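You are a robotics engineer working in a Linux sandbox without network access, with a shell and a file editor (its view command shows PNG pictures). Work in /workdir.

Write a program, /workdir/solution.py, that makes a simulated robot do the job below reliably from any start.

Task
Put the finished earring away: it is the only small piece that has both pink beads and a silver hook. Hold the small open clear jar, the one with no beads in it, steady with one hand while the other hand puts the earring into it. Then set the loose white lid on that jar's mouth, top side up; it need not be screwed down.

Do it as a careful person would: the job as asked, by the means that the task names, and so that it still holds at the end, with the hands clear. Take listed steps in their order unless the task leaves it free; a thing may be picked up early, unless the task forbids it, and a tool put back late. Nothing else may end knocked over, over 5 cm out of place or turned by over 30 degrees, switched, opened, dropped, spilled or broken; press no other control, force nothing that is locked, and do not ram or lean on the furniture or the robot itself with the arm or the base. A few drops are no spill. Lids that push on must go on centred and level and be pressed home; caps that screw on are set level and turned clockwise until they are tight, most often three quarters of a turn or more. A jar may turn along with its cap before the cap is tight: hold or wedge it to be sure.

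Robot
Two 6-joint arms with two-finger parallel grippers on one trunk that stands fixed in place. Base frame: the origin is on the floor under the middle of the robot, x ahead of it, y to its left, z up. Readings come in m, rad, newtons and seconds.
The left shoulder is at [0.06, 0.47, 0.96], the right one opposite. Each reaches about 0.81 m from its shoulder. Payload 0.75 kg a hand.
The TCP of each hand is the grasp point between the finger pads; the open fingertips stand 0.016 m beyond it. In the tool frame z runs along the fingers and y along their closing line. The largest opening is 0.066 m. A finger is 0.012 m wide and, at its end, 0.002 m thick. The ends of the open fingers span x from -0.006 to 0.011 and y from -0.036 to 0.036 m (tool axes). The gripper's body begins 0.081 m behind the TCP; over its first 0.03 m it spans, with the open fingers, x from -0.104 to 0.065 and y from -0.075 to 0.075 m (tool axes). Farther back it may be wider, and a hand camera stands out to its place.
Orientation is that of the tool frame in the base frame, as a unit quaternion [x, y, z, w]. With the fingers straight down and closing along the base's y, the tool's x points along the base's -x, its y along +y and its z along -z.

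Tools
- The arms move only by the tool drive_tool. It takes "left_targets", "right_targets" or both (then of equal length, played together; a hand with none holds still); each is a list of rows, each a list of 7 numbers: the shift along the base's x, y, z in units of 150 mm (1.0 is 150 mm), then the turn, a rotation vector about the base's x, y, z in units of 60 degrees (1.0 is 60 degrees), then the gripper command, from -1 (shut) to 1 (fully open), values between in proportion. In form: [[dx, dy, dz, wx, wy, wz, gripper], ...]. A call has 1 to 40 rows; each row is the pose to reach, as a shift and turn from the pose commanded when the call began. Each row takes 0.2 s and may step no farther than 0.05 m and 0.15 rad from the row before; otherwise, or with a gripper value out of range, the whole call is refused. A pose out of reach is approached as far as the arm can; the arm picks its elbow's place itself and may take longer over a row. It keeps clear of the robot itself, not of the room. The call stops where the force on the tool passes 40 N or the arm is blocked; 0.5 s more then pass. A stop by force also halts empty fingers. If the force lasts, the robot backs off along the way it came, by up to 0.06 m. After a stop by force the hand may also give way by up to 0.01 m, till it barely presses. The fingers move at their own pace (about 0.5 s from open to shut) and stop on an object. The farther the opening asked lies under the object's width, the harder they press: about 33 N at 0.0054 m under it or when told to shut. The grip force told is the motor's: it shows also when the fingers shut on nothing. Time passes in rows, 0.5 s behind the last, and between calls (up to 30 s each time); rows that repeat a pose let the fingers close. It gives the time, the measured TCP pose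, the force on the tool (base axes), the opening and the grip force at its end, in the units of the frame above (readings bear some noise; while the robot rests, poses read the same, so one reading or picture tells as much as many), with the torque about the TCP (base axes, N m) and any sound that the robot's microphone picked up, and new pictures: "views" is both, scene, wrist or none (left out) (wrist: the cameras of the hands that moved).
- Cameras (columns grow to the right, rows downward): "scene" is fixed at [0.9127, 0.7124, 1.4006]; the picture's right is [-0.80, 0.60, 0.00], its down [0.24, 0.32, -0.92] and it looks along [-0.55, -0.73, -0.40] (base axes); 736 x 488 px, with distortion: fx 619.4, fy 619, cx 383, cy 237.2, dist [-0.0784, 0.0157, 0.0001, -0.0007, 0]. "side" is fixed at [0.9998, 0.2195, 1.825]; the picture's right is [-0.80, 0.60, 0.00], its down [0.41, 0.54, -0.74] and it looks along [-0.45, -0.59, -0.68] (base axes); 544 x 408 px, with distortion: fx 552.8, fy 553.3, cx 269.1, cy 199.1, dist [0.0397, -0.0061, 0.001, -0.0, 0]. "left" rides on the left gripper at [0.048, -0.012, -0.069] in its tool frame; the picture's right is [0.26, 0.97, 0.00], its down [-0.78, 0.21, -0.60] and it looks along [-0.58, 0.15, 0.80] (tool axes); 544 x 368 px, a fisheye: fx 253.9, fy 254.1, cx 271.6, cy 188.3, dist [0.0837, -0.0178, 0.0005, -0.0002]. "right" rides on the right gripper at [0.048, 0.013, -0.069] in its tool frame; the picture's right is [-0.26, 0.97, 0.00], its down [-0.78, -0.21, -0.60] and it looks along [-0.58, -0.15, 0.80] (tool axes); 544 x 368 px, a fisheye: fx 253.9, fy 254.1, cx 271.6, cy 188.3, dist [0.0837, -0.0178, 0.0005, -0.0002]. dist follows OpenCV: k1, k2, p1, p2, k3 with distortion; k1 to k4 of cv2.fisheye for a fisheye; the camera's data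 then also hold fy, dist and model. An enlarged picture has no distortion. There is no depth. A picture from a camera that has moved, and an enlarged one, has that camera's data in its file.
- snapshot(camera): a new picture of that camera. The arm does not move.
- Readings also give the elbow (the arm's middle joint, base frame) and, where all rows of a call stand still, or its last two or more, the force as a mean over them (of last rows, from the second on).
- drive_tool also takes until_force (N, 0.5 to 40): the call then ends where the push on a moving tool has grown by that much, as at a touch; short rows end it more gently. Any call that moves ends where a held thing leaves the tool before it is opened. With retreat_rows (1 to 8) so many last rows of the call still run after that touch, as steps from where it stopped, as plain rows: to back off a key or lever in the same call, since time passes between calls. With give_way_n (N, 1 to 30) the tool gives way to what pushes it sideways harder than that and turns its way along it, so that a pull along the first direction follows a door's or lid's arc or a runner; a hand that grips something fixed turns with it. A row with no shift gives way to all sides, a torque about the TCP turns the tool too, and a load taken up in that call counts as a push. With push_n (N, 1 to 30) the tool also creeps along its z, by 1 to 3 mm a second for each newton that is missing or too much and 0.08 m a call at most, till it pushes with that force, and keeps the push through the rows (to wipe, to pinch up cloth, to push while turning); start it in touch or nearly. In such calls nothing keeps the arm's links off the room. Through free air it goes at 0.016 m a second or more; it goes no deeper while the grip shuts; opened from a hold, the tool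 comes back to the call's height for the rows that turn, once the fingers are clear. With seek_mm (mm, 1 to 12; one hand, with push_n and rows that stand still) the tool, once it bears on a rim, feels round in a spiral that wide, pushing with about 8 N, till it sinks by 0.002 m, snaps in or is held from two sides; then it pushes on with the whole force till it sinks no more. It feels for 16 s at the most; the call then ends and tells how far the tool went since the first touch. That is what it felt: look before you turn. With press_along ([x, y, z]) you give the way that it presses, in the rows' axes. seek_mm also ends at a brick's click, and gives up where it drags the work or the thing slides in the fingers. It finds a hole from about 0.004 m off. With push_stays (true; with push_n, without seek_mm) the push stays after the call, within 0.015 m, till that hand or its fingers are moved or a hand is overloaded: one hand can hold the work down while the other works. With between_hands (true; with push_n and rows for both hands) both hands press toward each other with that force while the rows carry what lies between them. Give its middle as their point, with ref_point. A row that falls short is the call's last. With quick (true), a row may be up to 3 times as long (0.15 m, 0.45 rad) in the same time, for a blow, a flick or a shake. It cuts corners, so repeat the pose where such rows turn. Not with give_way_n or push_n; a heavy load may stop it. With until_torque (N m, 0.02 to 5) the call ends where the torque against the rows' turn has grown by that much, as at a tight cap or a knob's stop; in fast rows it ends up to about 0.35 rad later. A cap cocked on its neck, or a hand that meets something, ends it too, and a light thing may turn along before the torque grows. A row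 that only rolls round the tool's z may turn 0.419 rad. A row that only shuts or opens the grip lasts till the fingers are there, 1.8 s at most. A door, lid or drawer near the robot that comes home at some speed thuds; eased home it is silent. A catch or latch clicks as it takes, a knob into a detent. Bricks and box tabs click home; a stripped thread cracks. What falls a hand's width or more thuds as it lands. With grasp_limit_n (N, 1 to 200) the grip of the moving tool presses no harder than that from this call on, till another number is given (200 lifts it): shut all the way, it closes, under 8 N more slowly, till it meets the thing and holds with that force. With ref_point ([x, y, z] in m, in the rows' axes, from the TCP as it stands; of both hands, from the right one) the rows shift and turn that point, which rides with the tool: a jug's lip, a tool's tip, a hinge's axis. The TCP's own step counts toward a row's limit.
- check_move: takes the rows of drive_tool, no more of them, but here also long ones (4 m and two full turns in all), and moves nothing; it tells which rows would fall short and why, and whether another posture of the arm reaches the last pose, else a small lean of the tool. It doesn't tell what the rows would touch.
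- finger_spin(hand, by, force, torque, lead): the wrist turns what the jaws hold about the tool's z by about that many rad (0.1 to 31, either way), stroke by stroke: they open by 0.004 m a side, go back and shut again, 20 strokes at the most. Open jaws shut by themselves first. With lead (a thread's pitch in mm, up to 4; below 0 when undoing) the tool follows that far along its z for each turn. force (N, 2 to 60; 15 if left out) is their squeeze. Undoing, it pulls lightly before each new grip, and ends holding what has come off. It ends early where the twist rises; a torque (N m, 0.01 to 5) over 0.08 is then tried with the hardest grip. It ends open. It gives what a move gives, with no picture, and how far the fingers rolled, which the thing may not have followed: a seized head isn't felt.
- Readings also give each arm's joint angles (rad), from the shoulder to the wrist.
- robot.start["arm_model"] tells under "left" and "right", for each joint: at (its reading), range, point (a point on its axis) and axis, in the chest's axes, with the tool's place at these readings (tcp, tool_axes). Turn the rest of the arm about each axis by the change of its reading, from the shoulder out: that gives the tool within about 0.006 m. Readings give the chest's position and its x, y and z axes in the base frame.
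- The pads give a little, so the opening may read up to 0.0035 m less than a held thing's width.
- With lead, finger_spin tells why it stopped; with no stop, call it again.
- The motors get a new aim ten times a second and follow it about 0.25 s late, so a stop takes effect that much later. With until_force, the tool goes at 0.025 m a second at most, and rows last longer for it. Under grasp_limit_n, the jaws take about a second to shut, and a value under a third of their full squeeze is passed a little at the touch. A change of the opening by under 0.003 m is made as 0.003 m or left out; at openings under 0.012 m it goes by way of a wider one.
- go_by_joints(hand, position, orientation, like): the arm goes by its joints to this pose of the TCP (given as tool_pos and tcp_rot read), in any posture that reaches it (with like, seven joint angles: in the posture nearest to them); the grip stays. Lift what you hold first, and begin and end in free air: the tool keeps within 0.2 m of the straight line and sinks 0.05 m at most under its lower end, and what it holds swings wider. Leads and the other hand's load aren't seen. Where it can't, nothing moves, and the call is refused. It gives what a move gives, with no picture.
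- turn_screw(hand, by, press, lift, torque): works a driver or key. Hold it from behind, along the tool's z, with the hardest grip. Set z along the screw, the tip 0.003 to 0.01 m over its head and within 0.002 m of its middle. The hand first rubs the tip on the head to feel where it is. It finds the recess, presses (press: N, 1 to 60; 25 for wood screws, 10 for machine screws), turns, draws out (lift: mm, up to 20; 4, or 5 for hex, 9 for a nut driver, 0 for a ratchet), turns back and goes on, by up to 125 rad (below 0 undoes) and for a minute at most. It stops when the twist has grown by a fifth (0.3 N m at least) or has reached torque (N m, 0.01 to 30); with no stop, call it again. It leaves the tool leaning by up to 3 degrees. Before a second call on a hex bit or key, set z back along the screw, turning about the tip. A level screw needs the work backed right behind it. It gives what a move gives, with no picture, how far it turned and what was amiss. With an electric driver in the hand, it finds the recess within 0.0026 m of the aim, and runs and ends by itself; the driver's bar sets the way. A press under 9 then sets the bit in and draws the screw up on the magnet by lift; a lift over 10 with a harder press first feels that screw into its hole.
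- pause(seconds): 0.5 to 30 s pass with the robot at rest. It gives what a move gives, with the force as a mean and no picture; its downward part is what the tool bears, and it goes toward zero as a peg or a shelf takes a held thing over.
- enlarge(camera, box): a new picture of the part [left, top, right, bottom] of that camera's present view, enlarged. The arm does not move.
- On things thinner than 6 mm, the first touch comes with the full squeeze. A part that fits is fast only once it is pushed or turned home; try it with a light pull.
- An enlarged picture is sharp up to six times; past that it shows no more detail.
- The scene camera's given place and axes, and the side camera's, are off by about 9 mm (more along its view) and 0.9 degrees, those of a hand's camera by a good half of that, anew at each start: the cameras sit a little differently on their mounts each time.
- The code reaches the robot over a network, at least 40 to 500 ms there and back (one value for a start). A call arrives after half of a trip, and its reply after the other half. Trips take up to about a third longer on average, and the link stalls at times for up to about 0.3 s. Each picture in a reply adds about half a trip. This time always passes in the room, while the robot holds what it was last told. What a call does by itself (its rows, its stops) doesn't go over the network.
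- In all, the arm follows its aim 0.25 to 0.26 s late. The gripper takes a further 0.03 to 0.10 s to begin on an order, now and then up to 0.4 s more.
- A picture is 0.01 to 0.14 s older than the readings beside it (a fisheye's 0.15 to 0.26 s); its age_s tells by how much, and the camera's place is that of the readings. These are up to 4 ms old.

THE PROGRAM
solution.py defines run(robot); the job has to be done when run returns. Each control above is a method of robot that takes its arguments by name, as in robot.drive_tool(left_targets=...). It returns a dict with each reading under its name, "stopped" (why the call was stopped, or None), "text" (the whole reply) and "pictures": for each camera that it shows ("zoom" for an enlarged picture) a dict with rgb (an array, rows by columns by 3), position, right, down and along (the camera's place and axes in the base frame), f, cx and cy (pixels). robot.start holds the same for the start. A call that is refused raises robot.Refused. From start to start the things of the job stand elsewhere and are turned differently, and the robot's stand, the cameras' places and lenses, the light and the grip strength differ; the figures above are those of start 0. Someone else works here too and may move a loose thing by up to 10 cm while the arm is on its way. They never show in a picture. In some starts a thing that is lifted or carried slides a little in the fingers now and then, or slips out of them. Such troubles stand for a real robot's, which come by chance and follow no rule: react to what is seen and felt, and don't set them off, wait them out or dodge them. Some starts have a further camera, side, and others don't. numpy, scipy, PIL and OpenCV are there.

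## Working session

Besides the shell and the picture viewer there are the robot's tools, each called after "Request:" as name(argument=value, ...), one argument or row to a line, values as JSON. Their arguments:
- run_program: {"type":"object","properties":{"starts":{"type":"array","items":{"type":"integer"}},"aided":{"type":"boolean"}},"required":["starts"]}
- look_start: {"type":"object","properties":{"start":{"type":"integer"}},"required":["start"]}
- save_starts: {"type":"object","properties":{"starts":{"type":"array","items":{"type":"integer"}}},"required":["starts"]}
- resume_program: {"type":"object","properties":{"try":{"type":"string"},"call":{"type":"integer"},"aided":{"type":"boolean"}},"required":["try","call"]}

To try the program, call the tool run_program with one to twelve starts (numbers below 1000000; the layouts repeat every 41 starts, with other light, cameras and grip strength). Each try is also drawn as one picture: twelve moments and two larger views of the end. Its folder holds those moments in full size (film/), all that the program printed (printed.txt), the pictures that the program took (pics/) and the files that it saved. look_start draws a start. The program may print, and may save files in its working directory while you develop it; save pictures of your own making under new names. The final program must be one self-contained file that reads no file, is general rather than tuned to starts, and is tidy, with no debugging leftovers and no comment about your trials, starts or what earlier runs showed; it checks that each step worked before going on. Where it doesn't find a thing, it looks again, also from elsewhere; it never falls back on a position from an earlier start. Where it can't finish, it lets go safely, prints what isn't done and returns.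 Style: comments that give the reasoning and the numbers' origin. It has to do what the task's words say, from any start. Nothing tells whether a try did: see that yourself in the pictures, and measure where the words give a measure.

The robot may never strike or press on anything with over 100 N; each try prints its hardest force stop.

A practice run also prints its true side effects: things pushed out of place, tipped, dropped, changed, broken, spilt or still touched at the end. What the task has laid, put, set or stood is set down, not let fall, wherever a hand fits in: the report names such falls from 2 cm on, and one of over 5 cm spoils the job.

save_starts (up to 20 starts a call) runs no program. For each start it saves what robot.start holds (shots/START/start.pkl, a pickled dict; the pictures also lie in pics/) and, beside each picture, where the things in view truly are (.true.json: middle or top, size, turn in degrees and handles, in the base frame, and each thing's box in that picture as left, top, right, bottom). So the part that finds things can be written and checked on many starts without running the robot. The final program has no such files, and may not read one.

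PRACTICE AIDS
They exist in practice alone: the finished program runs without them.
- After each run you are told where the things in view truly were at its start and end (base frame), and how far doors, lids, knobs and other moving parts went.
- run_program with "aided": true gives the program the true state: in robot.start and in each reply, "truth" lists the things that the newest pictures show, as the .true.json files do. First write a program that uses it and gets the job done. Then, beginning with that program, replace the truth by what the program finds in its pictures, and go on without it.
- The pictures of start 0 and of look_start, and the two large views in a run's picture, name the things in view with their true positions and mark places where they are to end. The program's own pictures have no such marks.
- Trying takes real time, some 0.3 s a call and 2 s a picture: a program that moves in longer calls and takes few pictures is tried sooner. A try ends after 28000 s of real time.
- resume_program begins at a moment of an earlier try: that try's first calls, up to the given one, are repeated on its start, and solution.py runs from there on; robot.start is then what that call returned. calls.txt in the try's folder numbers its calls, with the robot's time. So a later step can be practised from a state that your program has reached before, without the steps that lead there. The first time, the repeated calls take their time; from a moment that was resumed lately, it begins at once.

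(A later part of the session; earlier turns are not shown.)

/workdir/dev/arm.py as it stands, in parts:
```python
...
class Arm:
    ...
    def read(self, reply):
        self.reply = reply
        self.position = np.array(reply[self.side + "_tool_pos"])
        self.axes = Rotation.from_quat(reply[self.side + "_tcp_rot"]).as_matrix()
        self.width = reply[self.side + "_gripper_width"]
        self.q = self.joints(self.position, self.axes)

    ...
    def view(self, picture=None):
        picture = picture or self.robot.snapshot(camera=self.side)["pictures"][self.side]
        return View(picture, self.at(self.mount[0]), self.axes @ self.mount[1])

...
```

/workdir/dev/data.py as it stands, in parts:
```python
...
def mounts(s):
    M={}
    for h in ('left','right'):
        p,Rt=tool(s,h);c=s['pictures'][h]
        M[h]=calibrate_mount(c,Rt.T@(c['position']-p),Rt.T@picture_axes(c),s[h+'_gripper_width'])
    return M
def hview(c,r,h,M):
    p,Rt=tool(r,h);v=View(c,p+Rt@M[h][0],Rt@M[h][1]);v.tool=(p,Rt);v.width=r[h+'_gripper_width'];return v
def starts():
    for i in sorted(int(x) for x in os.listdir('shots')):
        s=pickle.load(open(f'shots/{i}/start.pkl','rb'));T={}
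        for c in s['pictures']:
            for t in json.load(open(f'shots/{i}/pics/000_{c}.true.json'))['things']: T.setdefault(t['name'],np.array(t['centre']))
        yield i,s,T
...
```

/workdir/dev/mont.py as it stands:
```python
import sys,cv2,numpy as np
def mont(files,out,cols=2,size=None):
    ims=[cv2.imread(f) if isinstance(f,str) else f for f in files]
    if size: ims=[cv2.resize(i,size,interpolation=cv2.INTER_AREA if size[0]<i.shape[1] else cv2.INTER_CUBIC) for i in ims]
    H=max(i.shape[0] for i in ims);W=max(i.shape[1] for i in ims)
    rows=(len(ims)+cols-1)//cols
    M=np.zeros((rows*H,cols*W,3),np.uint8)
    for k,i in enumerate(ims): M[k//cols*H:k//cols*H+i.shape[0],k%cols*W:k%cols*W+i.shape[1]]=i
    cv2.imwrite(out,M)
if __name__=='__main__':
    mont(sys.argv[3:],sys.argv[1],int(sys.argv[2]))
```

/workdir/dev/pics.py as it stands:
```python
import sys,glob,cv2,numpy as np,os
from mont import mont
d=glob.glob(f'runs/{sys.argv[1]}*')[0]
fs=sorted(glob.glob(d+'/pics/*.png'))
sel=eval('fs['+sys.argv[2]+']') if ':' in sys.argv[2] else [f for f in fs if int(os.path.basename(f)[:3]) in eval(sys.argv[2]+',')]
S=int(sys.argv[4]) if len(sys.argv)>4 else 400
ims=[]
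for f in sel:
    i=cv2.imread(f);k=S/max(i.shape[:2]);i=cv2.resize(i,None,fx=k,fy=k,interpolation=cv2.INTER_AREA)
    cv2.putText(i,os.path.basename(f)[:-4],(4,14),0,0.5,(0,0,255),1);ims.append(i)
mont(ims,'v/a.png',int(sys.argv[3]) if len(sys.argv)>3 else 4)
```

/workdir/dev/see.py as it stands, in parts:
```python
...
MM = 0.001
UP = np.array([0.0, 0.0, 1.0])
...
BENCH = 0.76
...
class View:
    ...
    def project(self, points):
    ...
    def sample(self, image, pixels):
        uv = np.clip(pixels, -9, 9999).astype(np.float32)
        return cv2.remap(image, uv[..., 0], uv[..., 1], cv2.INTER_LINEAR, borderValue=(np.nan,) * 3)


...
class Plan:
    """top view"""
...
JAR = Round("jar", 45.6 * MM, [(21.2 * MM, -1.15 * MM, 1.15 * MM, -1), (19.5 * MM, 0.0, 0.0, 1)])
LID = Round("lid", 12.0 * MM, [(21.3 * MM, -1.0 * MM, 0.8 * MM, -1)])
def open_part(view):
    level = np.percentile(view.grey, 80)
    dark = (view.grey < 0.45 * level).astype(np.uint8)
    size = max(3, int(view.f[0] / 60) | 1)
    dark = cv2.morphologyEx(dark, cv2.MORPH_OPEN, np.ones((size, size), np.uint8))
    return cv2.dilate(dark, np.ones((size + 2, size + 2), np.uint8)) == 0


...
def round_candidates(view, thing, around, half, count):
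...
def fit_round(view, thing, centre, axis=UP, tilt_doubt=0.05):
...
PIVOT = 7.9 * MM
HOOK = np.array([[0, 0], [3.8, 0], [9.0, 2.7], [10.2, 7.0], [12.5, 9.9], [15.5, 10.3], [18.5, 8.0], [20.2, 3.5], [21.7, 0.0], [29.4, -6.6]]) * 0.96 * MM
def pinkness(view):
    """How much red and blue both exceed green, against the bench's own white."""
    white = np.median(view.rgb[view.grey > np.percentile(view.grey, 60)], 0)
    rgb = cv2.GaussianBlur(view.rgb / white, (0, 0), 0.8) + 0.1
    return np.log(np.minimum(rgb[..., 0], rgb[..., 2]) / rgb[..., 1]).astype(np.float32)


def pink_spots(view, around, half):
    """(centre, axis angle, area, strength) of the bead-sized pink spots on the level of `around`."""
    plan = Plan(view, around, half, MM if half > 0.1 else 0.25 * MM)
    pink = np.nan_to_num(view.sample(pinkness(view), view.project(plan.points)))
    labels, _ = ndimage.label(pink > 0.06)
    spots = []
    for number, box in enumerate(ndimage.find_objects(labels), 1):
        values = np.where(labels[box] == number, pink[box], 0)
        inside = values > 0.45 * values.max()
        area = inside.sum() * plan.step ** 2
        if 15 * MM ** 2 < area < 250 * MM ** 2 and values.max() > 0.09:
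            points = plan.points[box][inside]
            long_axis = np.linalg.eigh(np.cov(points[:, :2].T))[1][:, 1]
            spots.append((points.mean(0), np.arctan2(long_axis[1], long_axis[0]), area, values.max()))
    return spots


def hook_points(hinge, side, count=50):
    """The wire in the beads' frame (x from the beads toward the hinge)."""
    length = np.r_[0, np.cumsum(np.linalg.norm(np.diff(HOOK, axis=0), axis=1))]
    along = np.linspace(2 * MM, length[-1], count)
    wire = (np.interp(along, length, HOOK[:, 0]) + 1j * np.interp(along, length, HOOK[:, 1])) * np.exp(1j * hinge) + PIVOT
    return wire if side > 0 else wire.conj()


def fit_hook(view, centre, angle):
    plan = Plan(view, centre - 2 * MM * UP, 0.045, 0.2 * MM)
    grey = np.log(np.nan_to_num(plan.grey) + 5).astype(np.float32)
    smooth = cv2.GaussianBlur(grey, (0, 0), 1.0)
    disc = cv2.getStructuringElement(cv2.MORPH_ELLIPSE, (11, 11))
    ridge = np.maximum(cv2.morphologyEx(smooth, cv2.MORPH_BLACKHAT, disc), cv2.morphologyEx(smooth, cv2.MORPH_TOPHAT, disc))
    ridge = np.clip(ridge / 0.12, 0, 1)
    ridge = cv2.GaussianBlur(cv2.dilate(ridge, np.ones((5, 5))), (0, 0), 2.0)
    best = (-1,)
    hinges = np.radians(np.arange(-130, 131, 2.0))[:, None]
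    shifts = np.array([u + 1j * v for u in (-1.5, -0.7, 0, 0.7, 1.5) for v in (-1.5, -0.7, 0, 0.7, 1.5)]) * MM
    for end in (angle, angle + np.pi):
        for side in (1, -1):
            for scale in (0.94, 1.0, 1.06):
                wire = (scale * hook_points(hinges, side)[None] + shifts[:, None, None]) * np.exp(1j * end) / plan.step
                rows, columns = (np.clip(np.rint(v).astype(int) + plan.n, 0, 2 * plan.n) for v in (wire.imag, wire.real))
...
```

Request:
run_program(
  starts=[10,21,13],
)

```text
start 10: the program crashed; ended at 59 s after 21 calls; force stops 0; side effects: none; picture: runs/013_start10/film.png
truly, at the start (base frame, m): spare bead jar middle [0.451, -0.116, 0.789], turned -101.0 degrees; jar lid middle [0.48, 0.12, 0.766], turned -90.0 degrees; bead drop middle [0.513, -0.215, 0.763], turned to -60.6 degrees (shut -125.0, open 125.0); round-nose pliers handle middle [0.582, -0.105, 0.766], turned to -0.0 degrees (shut 0.0, open 15.0); round-nose pliers middle [0.607, -0.102, 0.766], turned -90.0 degrees; sorting dish middle [0.65, -0.25, 0.772], turned -90.0 degrees; ear hook middle [0.655, 0.076, 0.761], turned -29.0 degrees; ear hook middle [0.643, 0.155, 0.761], turned -35.0 degrees; ear hook middle [0.671, 0.019, 0.761], turned 9.0 degrees; ear hook middle [0.671, 0.05, 0.761], turned -5.0 degrees; ear hook middle [0.67, 0.045, 0.761], turned -92.0 degrees; bead link middle [0.672, 0.063, 0.763], turned 66.0 degrees; ear hook middle [0.67, 0.019, 0.761], turned -166.0 degrees; ear hook middle [0.683, 0.137, 0.761], turned -151.0 degrees
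truly, at the end (base frame, m): spare bead jar middle [0.451, -0.116, 0.789], turned -101.0 degrees; jar lid middle [0.48, 0.12, 0.766], turned -90.0 degrees; spacer bead middle [0.618, 0.082, 0.762], turned 55.0 degrees; ear hook middle [0.643, 0.155, 0.761], turned -35.0 degrees; ear hook middle [0.655, 0.076, 0.761], turned -29.0 degrees; hook eye middle [0.647, 0.073, 0.762], turned to -0.0 degrees (shut 0.0, open 70.0); ear hook middle [0.683, 0.137, 0.761], turned -151.0 degrees; bead link middle [0.672, 0.063, 0.763], turned 66.0 degrees; ear hook middle [0.671, 0.05, 0.761], turned -5.0 degrees; hook eye middle [0.667, 0.043, 0.762], turned to -0.0 degrees (shut 0.0, open 70.0); hook eye middle [0.662, 0.039, 0.762], turned to -0.0 degrees (shut 0.0, open 70.0); ear hook middle [0.67, 0.045, 0.761], turned -92.0 degrees; bead link middle [0.728, 0.109, 0.763], turned 145.0 degrees; hook eye middle [0.671, 0.027, 0.762], turned to -0.0 degrees (shut 0.0, open 70.0); bead link middle [0.731, 0.095, 0.763], turned 101.0 degrees; ear hook middle [0.671, 0.019, 0.761], turned 9.0 degrees
truly, parts that move: bead drop turns from -125 (shut) to 125 (open) degrees: -60.6 at the start, -60.6 to -60.6 on the way, -60.6 at the end; round-nose pliers handle turns from 0 (shut) to 15 (open) degrees: -0 at the start, -0 to -0 on the way, -0 at the end; flat-nose pliers handle turns from 0 (shut) to 24 (open) degrees: -0 at the start, -0 to -0 on the way, -0 at the end; hook eye turns from 0 (shut) to 70 (open) degrees: -0 at the start, -0 to -0 on the way, -0 at the end; hook eye turns from 0 (shut) to 70 (open) degrees: -0 at the start, -0 to -0 on the way, -0 at the end; hook eye turns from 0 (shut) to 70 (open) degrees: -0 at the start, -0 to -0 on the way, -0 at the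 end; hook eye turns from 0 (shut) to 70 (open) degrees: -0 at the start, -0 to -0 on the way, -0 at the end
 observe jar [481.5 142.  785.2] 0.4954 [581.5 -60.6 802.1] 0.2433
 observe lid [479.6 140.8 788.5] 0.9222 [242.4 276.6 779.9] 0.2974
 observe jar [ 441.  -122.   811.1] 0.3704 [ 618.8 -244.1  813.6] 0.1917
 observe lid
 measure left jar [467.5 157.8 820.7] [  -7.    -0.8 1000. ] 0.2563 []
the jar is not where it was
 observe jar [600.3 339.1 807.2] 0.2765 [627.6 333.3 809.9] 0.2378
 observe lid [480.9 135.2 773.5] 0.8778
 observe pink [667.2  83.4 763. ] 41.0 0.1417 1
 observe pink [722.9 128.7 763. ] 54.0 0.1084 1
 observe pink [713.7 236.  763. ] 47.0 0.1159 2
 observe pink [745.9 251.6 763. ] 53.0 0.1236 2
 observe jar [ 438.3 -125.1  802.3] 0.3926 [ 465.7 -116.   786.3] 0.3337
 observe lid [471.2 108.1 770.6] 0.8556
 observe jar [456.  -87.8 799. ] 0.5787 [439.6 -62.  815.6] 0.4174
 observe lid [479.4 143.7 780.7] 0.8444 [571.5 -94.7 777.3] 0.4299
 measure right jar [ 449.5 -119.3  792.9] [  -4.6   -1.  1000. ] 0.2984 [0.23, 0.23]
the jar is not where it was
 observe jar [ 449.  -120.7  808.6] 0.5961 [ 600.6 -237.4  808.6] 0.3736
 observe lid [ 655.  -260.5  752.4] 0.4075
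 observe pink [ 510.8 -219.4  763. ] 37.0 0.1297 1
 measure right jar [ 448.  -120.5  807.9] [ 39.6 -22.1 999. ] 0.6826 [0.17]
 measure left lid [480.7 133.7 773.8] [-50.2 108.  992.9] 0.9333 [0.28]
 measure earring 0.90513307 5.8576 -1 2.0246 [667.1  73.6 763. ]
Traceback (most recent call last):
  File "solution.py", line 20, in run
    try: job.run(robot)
         ~~~~~~~^^^^^^^
  File "/workdir/dev/job.py", line 322, in run
    arm, point, along, side = job.pick_earring()
                              ~~~~~~~~~~~~~~~~^^
  File "/workdir/dev/job.py", line 169, in pick_earring
    axes, point, plan = best(options)
                        ~~~~^^^^^^^^^
  File "/workdir/dev/job.py", line 25, in best
    raise Trouble("no pose in reach")
arm.Trouble: no pose in reach

start 21: the program crashed; ended at 176 s after 99 calls; force stops 0; side effects: jar spare/cap is still touched; picture: runs/013_start21/film.png
truly, at the start (base frame, m): spare bead jar middle [0.465, 0.106, 0.789], turned 159.0 degrees; bead earring middle [0.395, -0.078, 0.761], turned -114.0 degrees; jar lid middle [0.48, 0.22, 0.766], turned -90.0 degrees; bead drop middle [0.38, -0.074, 0.763], turned to -60.6 degrees (shut -125.0, open 125.0); round-nose pliers handle middle [0.582, -0.005, 0.766], turned to -0.0 degrees (shut 0.0, open 15.0); round-nose pliers middle [0.607, -0.001, 0.766], turned -90.0 degrees; sorting dish middle [0.65, -0.15, 0.772], turned -90.0 degrees; head pin middle [0.618, 0.314, 0.761], turned 160.0 degrees; ear hook middle [0.642, 0.255, 0.761], turned -35.0 degrees; ear hook middle [0.655, 0.176, 0.761], turned -29.0 degrees
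truly, at the end (base frame, m): spare bead jar middle [0.466, 0.107, 0.789], turned 161.0 degrees; bead earring middle [0.463, 0.099, 0.765], turned 159.0 degrees; jar lid middle [0.468, 0.105, 0.829], turned -100.0 degrees; bead drop middle [0.461, 0.092, 0.767], turned to -125.0 degrees (shut -125.0, open 125.0); round-nose pliers handle middle [0.582, -0.005, 0.766], turned to -0.0 degrees (shut 0.0, open 15.0); spacer bead middle [0.605, 0.182, 0.762], turned -20.0 degrees; spacer bead middle [0.604, 0.194, 0.762], turned -131.0 degrees; spacer bead middle [0.601, 0.203, 0.762], turned -39.0 degrees; spacer bead middle [0.613, 0.189, 0.762], turned -146.0 degrees; spacer bead middle [0.618, 0.182, 0.762], turned 55.0 degrees; round-nose pliers middle [0.607, -0.001, 0.766], turned -90.0 degrees; spacer bead middle [0.613, 0.203, 0.762], turned 95.0 degrees; ear hook middle [0.655, 0.176, 0.761], turned -29.0 degrees; ear hook middle [0.671, 0.12, 0.761], turned 9.0 degrees; ear hook middle [0.67, 0.145, 0.761], turned -92.0 degrees; ear hook middle [0.671, 0.15, 0.761], turned -5.0 degrees
truly, parts that move: bead drop turns from -125 (shut) to 125 (open) degrees: -60.6 at the start, -125 to 51.1 on the way, -125 at the end; round-nose pliers handle turns from 0 (shut) to 15 (open) degrees: -0 at the start, -0 to -0 on the way, -0 at the end
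6.3] 1.0
 observe jar [448.   80.6 823.3] 0.3378
 observe lid
 observe pink [374.3 -84.6 763. ] 42.0 0.1221 1
 measure left jar [469.7 240.5 800.5] [  4.9  27.3 999.6] 0.2195 []
the jar is not where it was
 observe jar [469.3 107.8 812.8] 0.4 [650.9 459.2 822. ] 0.381
 observe lid [481.  218.5 776.8] 0.9333 [638.5 467.2 773.1] 0.4611
 observe pink [391. -79. 763.] 69.0 0.1439 1
 observe pink [678.5 165.4 763. ] 48.0 0.1398 1
 observe pink [734.7 214.  763. ] 72.0 0.1126 1
 observe jar [458.7  91.8 802.3] 0.499 [672.5 141.5 790.2] 0.2542
 observe lid [460.4  93.7 796.5] 0.6862
 observe pink [374.2 -84.9 763. ] 38.0 0.1002 1
 measure left jar [465.8 102.9 808.6] [ 21.2  10.9 999.7] 0.9167 []
 measure left lid [480.9 218.4 775.8] [-40.4  30.3 998.7] 0.9778 [0.17]
 measure earring 0.9546431 5.3396 -1 -1.0472 [378.4 -81.4 763. ]
pick plan (0, 25, 0, 0, 0.0)
 measure earring 0.96059126 5.2752 -1 -1.117 [380.9 -81.4 763. ]
 measure earring 0.95906776 5.2852 -1 -1.117 [381.6 -81.  763. ]
 measure earring 0.94898176 5.3012 -1 -1.0821 [382.2 -80.5 763. ]
 measure earring 0.9559135 5.2809 -1 -1.1519 [382.  -80.6 765.3]
 floor 0.7628 [-0.5  0.8  2.5]
 width 0.005
hold plan (-20, 55, np.float64(0.17))
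 measure left jar [463.  108.2 804.9] [ 25.1   0.4 999.7] 0.85 [0.3, 0.28]
 measure left jar [463.2 107.5 804.9] [ 23.4   0.4 999.7] 0.7053 [0.33, 0.26]
 held 0.0444
insert plan (260, 45, 70, np.float64(0.032), np.float64(1.87))
 measure right jar [465.5 102.8 804.4] [ 26.8   6.1 999.6] 0.9389 [0.37, 0.27]
 measure right jar [465.6 103.9 805.4] [ 27.3   4.3 999.6] 0.8425 [0.3, 0.19]
 measure left jar [466.8 103.3 808.5] [ 26.4  12.3 999.6] 0.8878 [0.27]
 measure left lid [480.4 218.1 775.5] [-47.3  33.1 998.3] 0.9556 []
lid plan (20, 150, 140)
 measure left lid [478.8 217.7 776. ] [-22.2  39.6 999. ] 0.7333 [0.33, 0.14]
 measure left lid [478.9 217.9 774.7] [  4.1  14.6 999.9] 0.8444 [0.14, 0.13]
 lid width 0.0439
Traceback (most recent call last):
  File "solution.py", line 20, in run
    try: job.run(robot)
         ~~~~~~~^^^^^^^
  File "/workdir/dev/job.py", line 337, in run
    job.set_lid(arm, top, stance(put, lean))
    ~~~~~~~~~~~^^^^^^^^^^^^^^^^^^^^^^^^^^^^^
  File "/workdir/dev/job.py", line 315, in set_lid
    raise Trouble("end")
arm.Trouble: end

start 13: the program crashed; ended at 42 s after 12 calls; force stops 0; side effects: none; picture: runs/013_start13/film.png
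truly, at the start (base frame, m): spare bead jar middle [0.418, -0.059, 0.789], turned 63.0 degrees; bead earring middle [0.434, -0.178, 0.761], turned 148.0 degrees; jar lid middle [0.43, 0.17, 0.766], turned -90.0 degrees; bead drop middle [0.44, -0.163, 0.763], turned to -60.6 degrees (shut -125.0, open 125.0); round-nose pliers handle middle [0.532, -0.055, 0.766], turned to -0.0 degrees (shut 0.0, open 15.0); round-nose pliers middle [0.557, -0.051, 0.766], turned -90.0 degrees; sorting dish middle [0.6, -0.2, 0.772], turned -90.0 degrees; sorting dish middle [0.58, 0.38, 0.772], turned -90.0 degrees
truly, at the end (base frame, m): spare bead jar middle [0.418, -0.059, 0.789], turned 63.0 degrees; bead earring middle [0.434, -0.178, 0.761], turned 148.0 degrees; jar lid middle [0.43, 0.17, 0.766], turned -90.0 degrees; bead link middle [0.622, 0.113, 0.763], turned 66.0 degrees; ear hook middle [0.605, 0.126, 0.761], turned -29.0 degrees; ear hook middle [0.621, 0.1, 0.761], turned -5.0 degrees; hook eye middle [0.617, 0.093, 0.762], turned to -0.0 degrees (shut 0.0, open 70.0); ear hook middle [0.62, 0.095, 0.761], turned -92.0 degrees; hook eye middle [0.612, 0.089, 0.762], turned to -0.0 degrees (shut 0.0, open 70.0); bead link middle [0.681, 0.146, 0.763], turned 101.0 degrees; bead link middle [0.678, 0.159, 0.763], turned 145.0 degrees; bead link middle [0.686, 0.136, 0.763], turned 51.0 degrees; hook eye middle [0.621, 0.077, 0.762], turned to -0.0 degrees (shut 0.0, open 70.0); bead link middle [0.693, 0.145, 0.764], turned 117.0 degrees; bead link middle [0.695, 0.138, 0.763], turned 171.0 degrees; bead link middle [0.694, 0.154, 0.763], turned 134.0 degrees
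truly, parts that move: bead drop turns from -125 (shut) to 125 (open) degrees: -60.6 at the start, -60.6 to -60.6 on the way, -60.6 at the end; round-nose pliers handle turns from 0 (shut) to 15 (open) degrees: -0 at the start, -0 to -0 on the way, -0 at the end; kitchen scale tare button slides from 0 (shut) to 2 (open) mm: -0 at the start, -0 to -0 on the way, -0 at the end; flat-nose pliers handle turns from 0 (shut) to 24 (open) degrees: -0 at the start, -0 to -0 on the way, -0 at the end; hook eye turns from 0 (shut) to 70 (open) degrees: -0 at the start, -0 to -0 on the way, -0 at the end; hook eye turns from 0 (shut) to 70 (open) degrees: -0 at the start, -0 to -0 on the way, -0 at the end; hook eye turns from 0 (shut) to 70 (open) degrees: -0 at the start, -0 to -0 on the way, -0 at the end
 observe jar [415.9 -73.3 803. ] 0.5565 [439.3 155.4 783.5] 0.4621
 observe lid [437.4 154.9 786.6] 0.9
 observe jar [426.7 -86.  800.1] 0.415 [ 621.7 -295.   818.9] 0.2392
 observe lid [439.1 135.5 757.5] 0.9209
 measure right jar [422.2 -74.2 805.2] [ 26.5  59.9 997.8] 0.85 [0.11, 0.1]
 measure left lid [438.5 166.8 772.6] [-26.3 -13.3 999.6] 0.5556 [0.11]
 observe jar [422.7 -81.8 801.9] 0.4549 [418.7 -86.5 790.2] 0.2865
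 observe lid [436.  142.8 752. ] 0.9444 [ 650.9 -306.7  774.3] 0.4914
 observe pink [668.1  99.  763. ] 77.0 0.1018 1
 measure earring 0.770979 2.9649 -1 2.2689 [700.1 132.  763. ]
Traceback (most recent call last):
  File "solution.py", line 20, in run
    try: job.run(robot)
         ~~~~~~~^^^^^^^
  File "/workdir/dev/job.py", line 322, in run
    arm, point, along, side = job.pick_earring()
                              ~~~~~~~~~~~~~~~~^^
  File "/workdir/dev/job.py", line 169, in pick_earring
    axes, point, plan = best(options)
                        ~~~~^^^^^^^^^
  File "/workdir/dev/job.py", line 25, in best
    raise Trouble("no pose in reach")
arm.Trouble: no pose in reach
```

```bash
cd /workdir && ls runs/013_start13/pics/*.png | xargs -n1 basename | tr '\n' ' '; python dev/mont.py v/a.png 3 $(ls runs/013_start10/pics/*zoom.png | tail -1) $(ls runs/013_start13/pics/*zoom.png | tail -2) $(ls runs/013_start13/pics/*right.png) $(ls runs/013_start10/pics/*right.png | head -2) $(ls runs/013_start10/pics/*zoom.png | head -2)
```

```text
000_left.png 000_right.png 000_scene.png 000_side.png 004_zoom.png 008_zoom.png 013_right.png 018_zoom.png 
```

View /workdir/v/a.png

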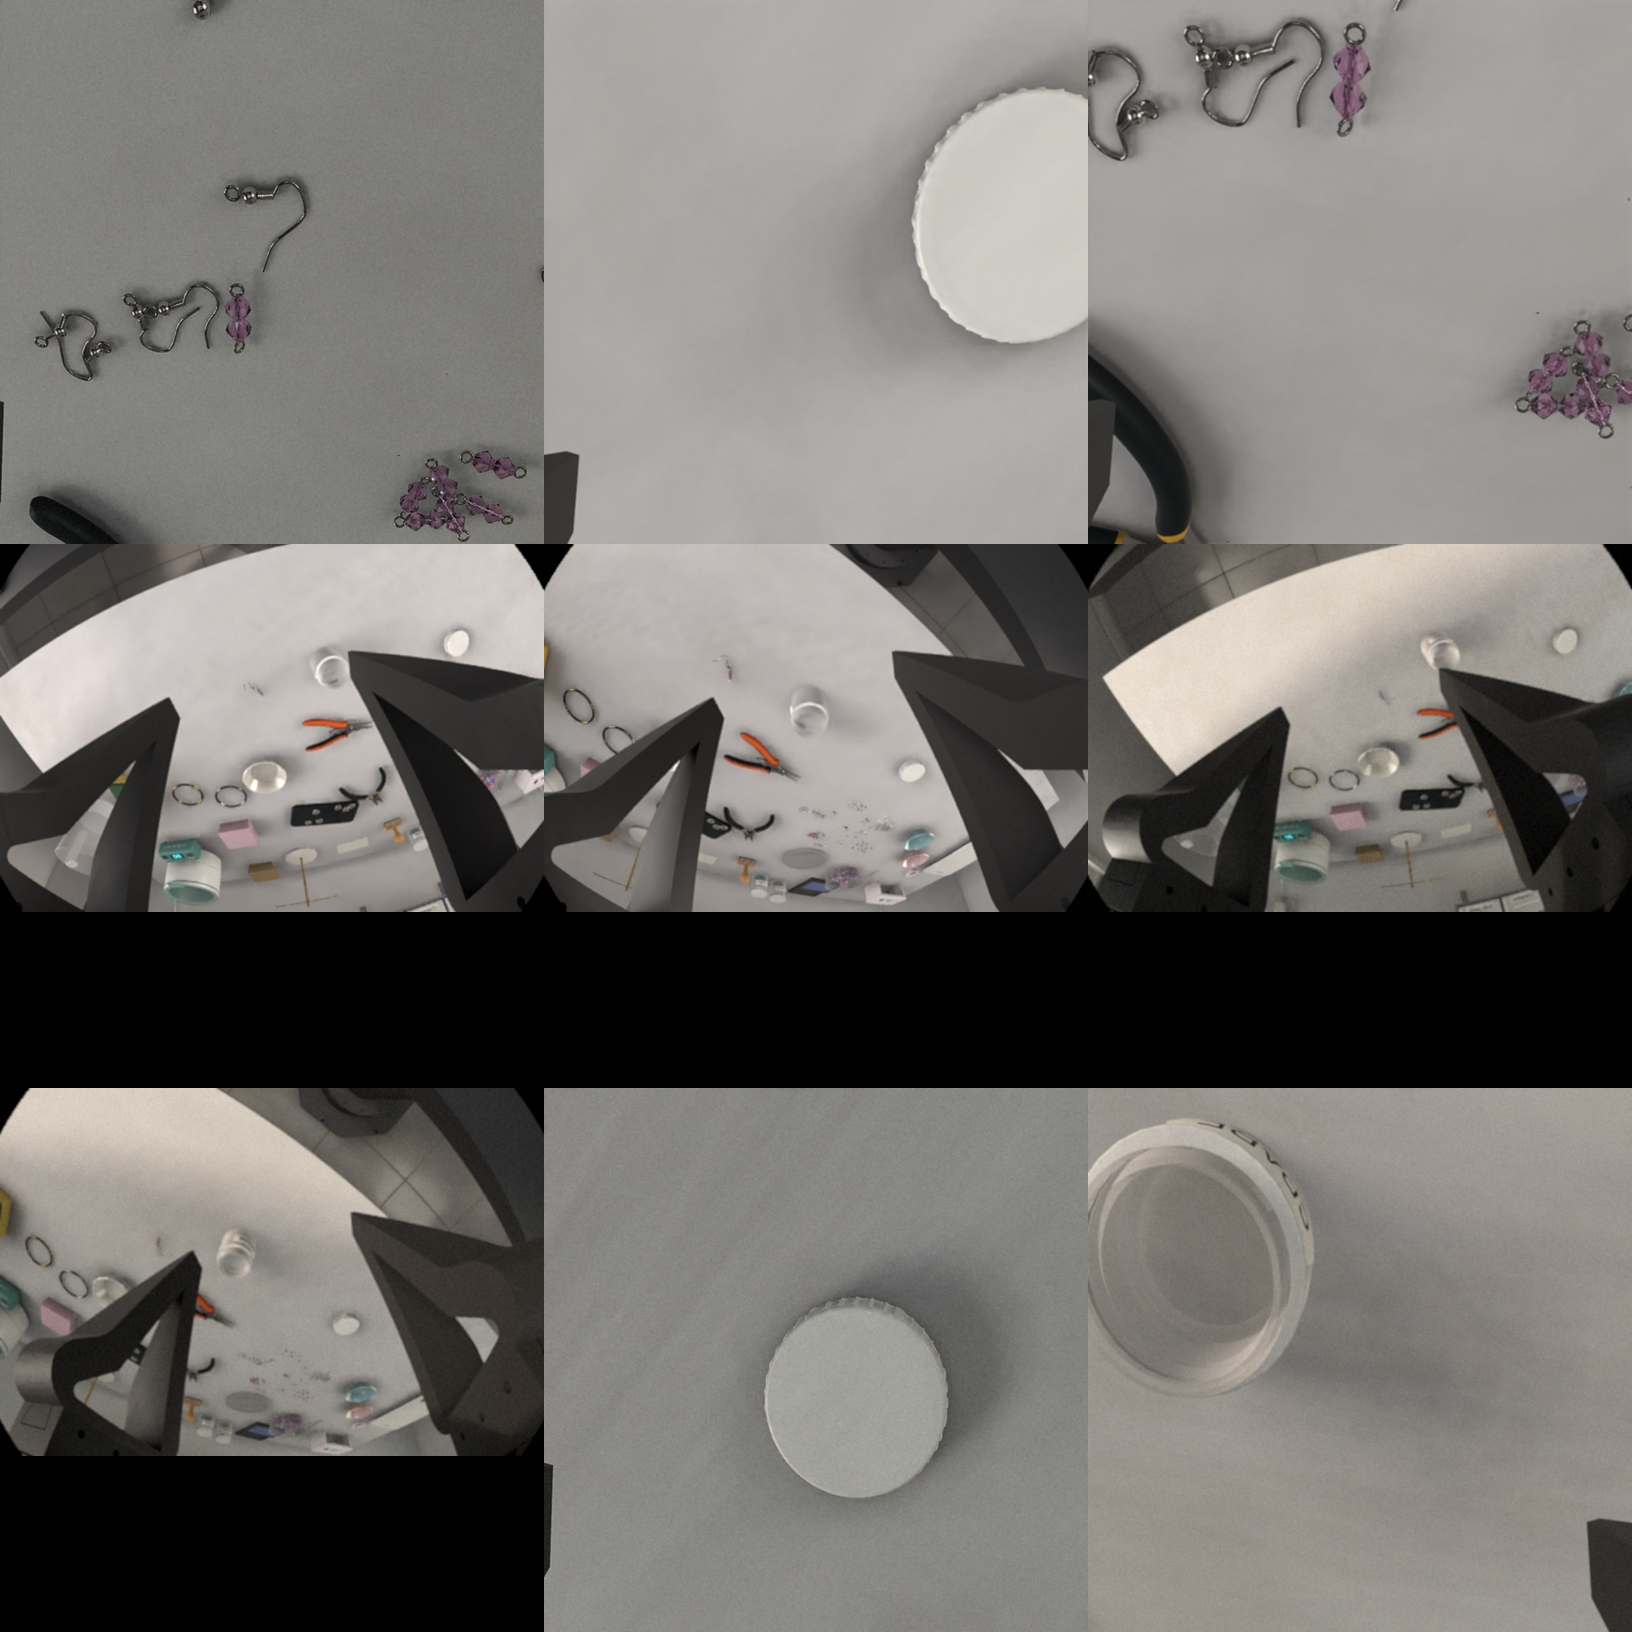

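```bash
cd /workdir && python - <<'E'
s=open('dev/see.py').read()
a=s.index("def pink_spots")
s=s[:a]+'''def pink_spots(view, around, half):
    """(centre, axis angle, area, strength) of the bead-sized pink spots on the level of `around`."""
    plan = Plan(view, around, half, MM if half > 0.07 else 0.25 * MM)
    pink = np.nan_to_num(view.sample(pinkness(view), view.project(plan.points)))
    labels, _ = ndimage.label(pink > 0.03)
    spots = []
    for number, box in enumerate(ndimage.find_objects(labels), 1):
        values = np.where(labels[box] == number, pink[box], 0)
        inside = values > 0.45 * values.max()
        area = inside.sum() * plan.step ** 2
        if 15 * MM ** 2 < area < 150 * MM ** 2 and values.max() > 0.045:
            points = plan.points[box][inside]
            long_axis = np.linalg.eigh(np.cov(points[:, :2].T))[1][:, 1]
            spots.append((points.mean(0), np.arctan2(long_axis[1], long_axis[0]), area, values.max()))
    return spots


def hook_points(hinge, side, count=50):
    """The wire in the beads' frame (x from the beads toward the hinge)."""
    length = np.r_[0, np.cumsum(np.linalg.norm(np.diff(HOOK, axis=0), axis=1))]
    along = np.linspace(2 * MM, length[-1], count)
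    wire = (np.interp(along, length, HOOK[:, 0]) + 1j * np.interp(along, length, HOOK[:, 1])) * np.exp(1j * hinge) + PIVOT
    return wire if side > 0 else wire.conj()


def fit_hook(view, centre, angle):
    plan = Plan(view, centre - 2 * MM * UP, 0.045, 0.2 * MM)
    grey = cv2.GaussianBlur(np.log(np.nan_to_num(plan.grey) + 5).astype(np.float32), (0, 0), 1.0)
    disc = cv2.getStructuringElement(cv2.MORPH_ELLIPSE, (11, 11))
    ridge = np.maximum(cv2.morphologyEx(grey, cv2.MORPH_BLACKHAT, disc), cv2.morphologyEx(grey, cv2.MORPH_TOPHAT, disc))
    ridge = np.clip((ridge - 2 * np.median(ridge)) / 0.1, 0, 1)
    ridge = cv2.GaussianBlur(cv2.dilate(ridge, np.ones((5, 5))), (0, 0), 2.0)

    def value(points):
        rows, columns = (np.clip(np.rint(v / plan.step).astype(int) + plan.n, 0, 2 * plan.n) for v in (points.imag, points.real))
        return ridge[rows, columns]

    hinges = np.radians(np.arange(-130, 131, 2.0))[:, None]
    ticks = np.linspace(-1.4, 1.4, 5) * MM
    shifts = (ticks + 1j * ticks[:, None]).reshape(-1, 1, 1)
    fits = []
    for end in (angle, angle + np.pi):
        for side in (1, -1):
            for scale in (0.93, 1.0, 1.07):
                wires = ((scale * hook_points(hinges, side) + shifts) * np.exp(1j * end)).reshape(-1, 50)
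                cover = value(wires).mean(1)
                fits.append((cover.max(), end, side, wires[cover.argmax()]))
    cover, end, side, wire = max(fits, key=lambda fit: fit[0])
    grid = np.arange(-40, 41) * MM
    grid = (grid + 1j * grid[:, None]).ravel()
    from_wire = np.abs(grid[:, None] - wire).min(1)
    from_beads = np.abs(grid[:, None] - np.linspace(-9, 8, 9) * MM * np.exp(1j * end)).min(1) - 2 * MM
    stray = value(grid[np.abs(np.minimum(from_wire, from_beads) - 5.5 * MM) < 2.5 * MM]).mean()
    return cover, stray, end, side
'''
open('dev/see.py','w').write(s)
E
cat >> dev/data.py <<'E'
def recs(pat):
    for f in sorted(glob.glob(f'runs/{pat}*/rec.pkl')):
        for k,r in enumerate(pickle.load(open(f,'rb'))):
            v=View(r['picture'],r['position'],r['axes']);v.tool=r['tool'];v.width=r['width'];v.side=r['side'];v.stack=r['stack'];v.place=r['place']
            yield f.split('/')[1],k,v
def ground(v,z):
    c=v.axes@np.r_[(np.array(v.rgb.shape[1::-1])/2-v.centre)/v.f,1]
    return v.position+c*(z-v.position[2])/c[2]
E
cat > dev/t10.py <<'E'
from data import *
for run,k,v in recs('013'):
    if 'measure_earring' in v.stack:
        for c,ang,a,s in pink_spots(v,ground(v,0.763),0.07):
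            print(run,k,(c*1000).round(),round(a*1e6),round(float(s),2),np.round(fit_hook(v,c,ang),2))
# survey: pink at the true earring in start pictures
for i,s,T in starts():
    if 'bead drop' not in T: continue
    M=mounts(s);v=hview(s['pictures']['right'],s,'right',M);e=T['bead drop']
    sp=pink_spots(v,np.array([0.45,-0.1,0.763]),0.3)
    near=[x for x in sp if np.linalg.norm(x[0]-e)<0.05]
    u=v.project(e).astype(int);vis=0<u[0]<544 and 0<u[1]<368 and open_part(v)[u[1],u[0]]
    print(i,vis,round(np.linalg.norm(e-v.position),2),[(round(np.linalg.norm(c-e)*1000),round(a*1e6),round(float(s),3),round(a*s*1e6,1)) for c,_,a,s in near],'others',[((c[:2]*100).round().tolist(),round(a*1e6),round(float(s),2)) for c,_,a,s in sp if np.linalg.norm(c-e)>=0.05][:5])
E
python dev/t10.py
```

```text
013_start10 10 [667.  74. 763.] 35 0.28 [ 0.89  0.15  5.86 -1.  ]
013_start10 10 [726.  97. 763.] 32 0.26 [ 0.99  0.29  2.33 -1.  ]
013_start10 10 [723. 105. 763.] 37 0.25 [ 0.73  0.38 -3.08  1.  ]
013_start10 10 [720. 118. 763.] 44 0.29 [ 0.97  0.41  0.92 -1.  ]
013_start13 5 [625. 112. 763.] 45 0.23 [ 0.93  0.2   5.79 -1.  ]
013_start13 5 [704. 145. 763.] 20 0.21 [ 0.98  0.36  3.02 -1.  ]
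013_start21 7 [378. -81. 763.] 31 0.31 [ 0.95  0.01  5.32 -1.  ]
013_start21 8 [381. -81. 763.] 37 0.26 [ 0.96  0.01  5.27 -1.  ]
013_start21 9 [382. -81. 763.] 34 0.25 [ 0.96  0.01  5.29 -1.  ]
013_start21 10 [382. -81. 763.] 32 0.27 [ 0.95  0.03  5.31 -1.  ]
013_start21 11 [382. -80. 763.] 32 0.25 [ 0.95  0.07  5.29 -1.  ]
1 True 0.48 [(12, 68, 0.086, np.float64(5.9))] others [([62.0, 3.0], 37, 0.06), ([63.0, 4.0], 33, 0.07), ([72.0, 8.0], 55, 0.06), ([54.0, 13.0], 27, 0.05)]
2 True 0.39 [(6, 60, 0.104, np.float64(6.3))] others []
3 True 0.36 [(20, 49, 0.097, np.float64(4.8))] others []
4 True 0.41 [(2, 55, 0.073, np.float64(4.0))] others []
5 True 0.34 [(18, 55, 0.127, np.float64(7.0))] others [([56.0, 6.0], 26, 0.05)]
6 True 0.33 [(17, 56, 0.091, np.float64(5.1))] others []
7 True 0.36 [(17, 48, 0.118, np.float64(5.7))] others []
8 True 0.47 [(6, 69, 0.091, np.float64(6.3))] others []
9 True 0.38 [(34, 52, 0.098, np.float64(5.1))] others []
10 True 0.42 [(11, 58, 0.064, np.float64(3.7))] others [([69.0, -1.0], 69, 0.06), ([68.0, -1.0], 22, 0.05), ([61.0, 8.0], 23, 0.05)]
11 True 0.41 [(19, 50, 0.092, np.float64(4.6))] others [([55.0, 4.0], 79, 0.07)]
12 True 0.36 [(12, 49, 0.096, np.float64(4.7))] others [([61.0, 9.0], 24, 0.05)]
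13 True 0.38 [(32, 58, 0.064, np.float64(3.7))] others []
14 True 0.4 [(22, 61, 0.078, np.float64(4.8))] others []
15 True 0.32 [(14, 42, 0.134, np.float64(5.6))] others [([52.0, -38.0], 105, 0.07), ([71.0, -13.0], 22, 0.05), ([72.0, -10.0], 16, 0.05), ([51.0, 0.0], 23, 0.1), ([53.0, 1.0], 20, 0.05)]
16 True 0.45 [(8, 60, 0.074, np.float64(4.4))] others [([60.0, -3.0], 29, 0.05), ([65.0, -1.0], 76, 0.06), ([53.0, 5.0], 19, 0.05)]
17 True 0.35 [(8, 67, 0.109, np.float64(7.3))] others []
18 True 0.42 [(37, 56, 0.068, np.float64(3.8))] others [([52.0, -2.0], 65, 0.06), ([64.0, 14.0], 91, 0.05)]
19 True 0.3 [(2, 44, 0.111, np.float64(4.9))] others []
20 True 0.35 [(6, 60, 0.102, np.float64(6.1))] others []
21 True 0.33 [(12, 49, 0.124, np.float64(6.1))] others []
22 True 0.41 [(18, 61, 0.071, np.float64(4.3))] others []
23 True 0.45 [(24, 62, 0.067, np.float64(4.1))] others []
24 True 0.37 [(4, 51, 0.101, np.float64(5.1))] others [([58.0, 11.0], 97, 0.07)]
25 False 0.4 [(20, 61, 0.082, np.float64(5.0))] others [([75.0, -40.0], 43, 0.05)]
26 True 0.42 [(21, 48, 0.087, np.float64(4.2))] others [([74.0, -6.0], 34, 0.05)]
27 True 0.44 [(11, 68, 0.071, np.float64(4.8))] others []
29 True 0.41 [(24, 56, 0.096, np.float64(5.4))] others [([55.0, 9.0], 21, 0.06), ([64.0, 12.0], 124, 0.06), ([51.0, 19.0], 39, 0.05)]
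30 True 0.4 [(28, 61, 0.084, np.float64(5.1))] others []
31 True 0.36 [(14, 56, 0.107, np.float64(6.0))] others [([54.0, -9.0], 19, 0.06), ([56.0, -7.0], 16, 0.06), ([63.0, -6.0], 24, 0.05), ([60.0, -5.0], 35, 0.05), ([69.0, -2.0], 39, 0.07)]
32 True 0.32 [(22, 44, 0.109, np.float64(4.8))] others [([53.0, 1.0], 40, 0.06), ([58.0, 4.0], 32, 0.06), ([68.0, 5.0], 27, 0.05), ([56.0, 8.0], 29, 0.05), ([70.0, 19.0], 123, 0.07)]
33 False 0.35 [(15, 41, 0.119, np.float64(4.9))] others [([75.0, -6.0], 47, 0.05), ([58.0, 5.0], 91, 0.08), ([62.0, 19.0], 75, 0.06)]
34 False 0.45 [] others []
35 True 0.38 [(8, 55, 0.093, np.float64(5.1))] others [([75.0, -39.0], 86, 0.05), ([62.0, -0.0], 88, 0.09), ([68.0, 4.0], 111, 0.07)]
36 True 0.39 [(28, 58, 0.089, np.float64(5.2))] others []
37 True 0.33 [(9, 51, 0.102, np.float64(5.2))] others []
38 True 0.32 [(11, 48, 0.096, np.float64(4.6))] others []
39 True 0.41 [(17, 56, 0.088, np.float64(4.9))] others [([65.0, 9.0], 25, 0.05), ([64.0, 12.0], 21, 0.05), ([67.0, 16.0], 41, 0.05)]
40 True 0.39 [(2, 59, 0.098, np.float64(5.8))] others []
42 True 0.43 [(14, 64, 0.08, np.float64(5.1))] others []
```

```bash
cd /workdir && cat > dev/t11.py <<'E'
from data import *
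import time
def on_level(view, point, height):
    return view.position + (point - view.position) * (height - view.position[2]) / (point - view.position)[2]
for i,s,T in starts():
    if i>41: continue
    M=mounts(s);out=f'{i} ';t=time.time()
    for h in ('left','right'):
        v=hview(s['pictures'][h],s,h,M)
        below = on_level(v, v.position + v.axes @ [0, -0.3, 1], BENCH)
        for th,n in ((JAR,'spare bead jar'),(LID,'jar lid')):
            C=round_candidates(v,th,below+th.height*UP,0.3,5)
            F=[(fit_round(v,th,c),sc) for c,sc in C]
            F=[(f,sc) for f,sc in F if abs(f[0][2]-BENCH-th.height)<0.045]
            def tag(c):
                for k,m in (('J','spare bead jar'),('L','jar lid')):
                    if np.linalg.norm((c-T[m])[:2])<0.05: return k
                return 'x'
            F.sort(key=lambda f:-f[0][2])
            out+=f'| {h[0]}-{th.name} '+' '.join(f'{tag(f[0])}{f[2]*100:.0f}/{sc*100:.0f}' for f,sc in F[:2]).ljust(14)
    print(out,round(time.time()-t,1))
E
python dev/t11.py
```

```text
0 | l-jar x18/12 x17/12 | l-lid x24/35 x20/35 | r-jar x22/16 J22/21 | r-lid L97/70         2.9
1 | l-jar J51/39 L46/23 | l-lid L91/83 J56/31 | r-jar J56/44 x44/16 | r-lid x47/58 x40/57  3.0
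2 | l-jar L51/26 x32/26 | l-lid L92/85 x30/28 | r-jar L52/19 x19/19 | r-lid x26/40         2.3
3 | l-jar L53/24 x38/17 | l-lid L99/86 x65/37 | r-jar J45/44 x37/16 | r-lid J66/45 x31/41  1.9
4 | l-jar L48/19 J46/39 | l-lid L92/82        | r-jar J65/42 L48/25 | r-lid L52/47 x38/52  1.9
5 | l-jar L48/15 x30/19 | l-lid L96/82 x34/44 | r-jar x40/14 x35/23 | r-lid x39/48 x33/31  1.8
6 | l-jar J71/49 L51/33 | l-lid L97/86 x38/49 | r-jar J57/49 x28/16 | r-lid L100/85 J65/46 1.7
7 | l-jar L48/22 J44/39 | l-lid L96/85 x24/28 | r-jar J61/46 L51/25 | r-lid                1.8
8 | l-jar J76/50 L53/26 | l-lid L99/87 J76/42 | r-jar J71/50 L50/27 | r-lid L100/60        1.8
9 | l-jar J64/46 L49/23 | l-lid L98/87 x30/29 | r-jar L50/17 J47/46 | r-lid L99/83 J66/50  1.8
10 | l-jar L50/31 x25/16 | l-lid L92/81 x32/39 | r-jar J38/31 x20/23 | r-lid J50/52 x42/54  1.7
11 | l-jar J49/49 L47/21 | l-lid L94/82 J62/38 | r-jar J56/43 x31/16 | r-lid L100/83 x34/40 2.3
12 | l-jar L50/20 J46/43 | l-lid L100/84 J62/29| r-jar J51/48 L50/22 | r-lid L100/85 x49/46 1.8
13 | l-jar J56/36 L46/25 | l-lid L90/82 J64/29 | r-jar J41/36 x36/15 | r-lid L92/58 x52/44  2.2
14 | l-jar L52/30 J45/36 | l-lid L100/86 J46/35| r-jar x47/22 J42/41 | r-lid x30/34 x28/36  1.9
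15 | l-jar J75/52 L51/33 | l-lid x99/37 L96/87 | r-jar J73/51 L53/18 | r-lid L94/84 J80/45  2.5
16 | l-jar J79/50 L52/32 | l-lid L88/85 J76/34 | r-jar J40/51 x26/16 | r-lid x36/52 x31/47  2.9
17 | l-jar J65/41 L51/22 | l-lid L100/85 x40/48| r-jar J65/52 L54/28 | r-lid L97/73 J77/55  2.7
18 | l-jar L48/17 x29/12 | l-lid L97/84 x26/29 | r-jar J37/32 x32/16 | r-lid L98/82 x41/53  2.9
19 | l-jar L50/19 J32/33 | l-lid L100/80       | r-jar J56/49 L50/25 | r-lid L90/82 J78/50  3.8
20 | l-jar L50/27 J32/35 | l-lid L100/85 x32/35| r-jar L53/26 x20/14 | r-lid L99/87 x37/55  2.8
21 | l-jar L50/32 x30/18 | l-lid L100/87 x28/38| r-jar J34/28 x21/21 | r-lid x30/50 x30/49  4.2
22 | l-jar L48/27 x19/12 | l-lid L96/80 x29/29 | r-jar x38/17 x26/16 | r-lid x30/40 x21/44  2.0
23 | l-jar L50/28 x32/16 | l-lid L100/85 x16/28| r-jar J36/48        | r-lid L100/62 x41/56 1.9
24 | l-jar L50/25 J22/24 | l-lid L100/83 x26/33| r-jar L49/28 x24/19 | r-lid L87/80 x22/31  1.8
25 | l-jar J69/52 L51/25 | l-lid L99/86 J74/42 | r-jar J41/47 x17/14 | r-lid L92/68 x36/57  1.8
26 | l-jar L55/29 J41/29 | l-lid L98/86 J49/35 | r-jar J61/47 x40/19 | r-lid x43/42 x26/41  2.1
27 | l-jar L48/20 x28/18 | l-lid L97/86 J56/40 | r-jar J23/13 x17/20 | r-lid x42/61 x28/41  3.0
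28 | l-jar L43/23 x22/11 | l-lid L84/78 x19/26 | r-jar J27/34        | r-lid J49/45 x39/55  3.1
29 | l-jar J66/54 L50/22 | l-lid L100/84 x56/37| r-jar J70/50 x36/16 | r-lid L58/49 x45/42  2.2
30 | l-jar J69/48 L50/28 | l-lid L98/88 J71/39 | r-jar J55/47 x26/19 | r-lid L96/83         1.9
31 | l-jar L50/12 x26/12 | l-lid L100/82 x35/37| r-jar J33/26 J25/19 | r-lid x43/42 x24/35  1.9
32 | l-jar L50/17 J39/33 | l-lid L100/84 x26/37| r-jar x30/15        | r-lid L72/59 x32/50  1.9
33 | l-jar J62/52 L50/24 | l-lid L100/86 J62/41| r-jar x41/19 x32/19 | r-lid                2.0
34 | l-jar J56/44 L50/22 | l-lid L97/83        | r-jar J37/38 x23/20 | r-lid J61/45 x41/58  2.9
35 | l-jar J67/47 x28/20 | l-lid J69/39 L60/50 | r-jar J64/50 L51/27 | r-lid L90/81 J80/44  2.4
36 | l-jar L49/26 x30/19 | l-lid L99/83        | r-jar x21/13        | r-lid x46/43 x37/57  2.2
37 | l-jar L50/22 x31/24 | l-lid L100/84 x36/45| r-jar J57/43 x41/18 | r-lid x32/44 x31/51  2.0
38 | l-jar J58/43 L49/19 | l-lid L99/84 x30/30 | r-jar J51/46 x46/19 | r-lid J72/49 L56/46  2.0
39 | l-jar L50/20 J49/42 | l-lid L100/84 x28/30| r-jar J57/48 L50/16 | r-lid x25/40 x23/34  2.0
40 | l-jar J60/42 L49/19 | l-lid L90/80 x35/46 | r-jar J65/51 L48/22 | r-lid L94/55 J77/58  2.2
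41 | l-jar x22/14 x20/13 | l-lid x30/36 x30/42 | r-jar x17/16        | r-lid L100/54 x29/35 2.4
```

```bash
cd /workdir && python dev/pics.py 013_start21 -6: 3 520
```

```text
(no output)
```

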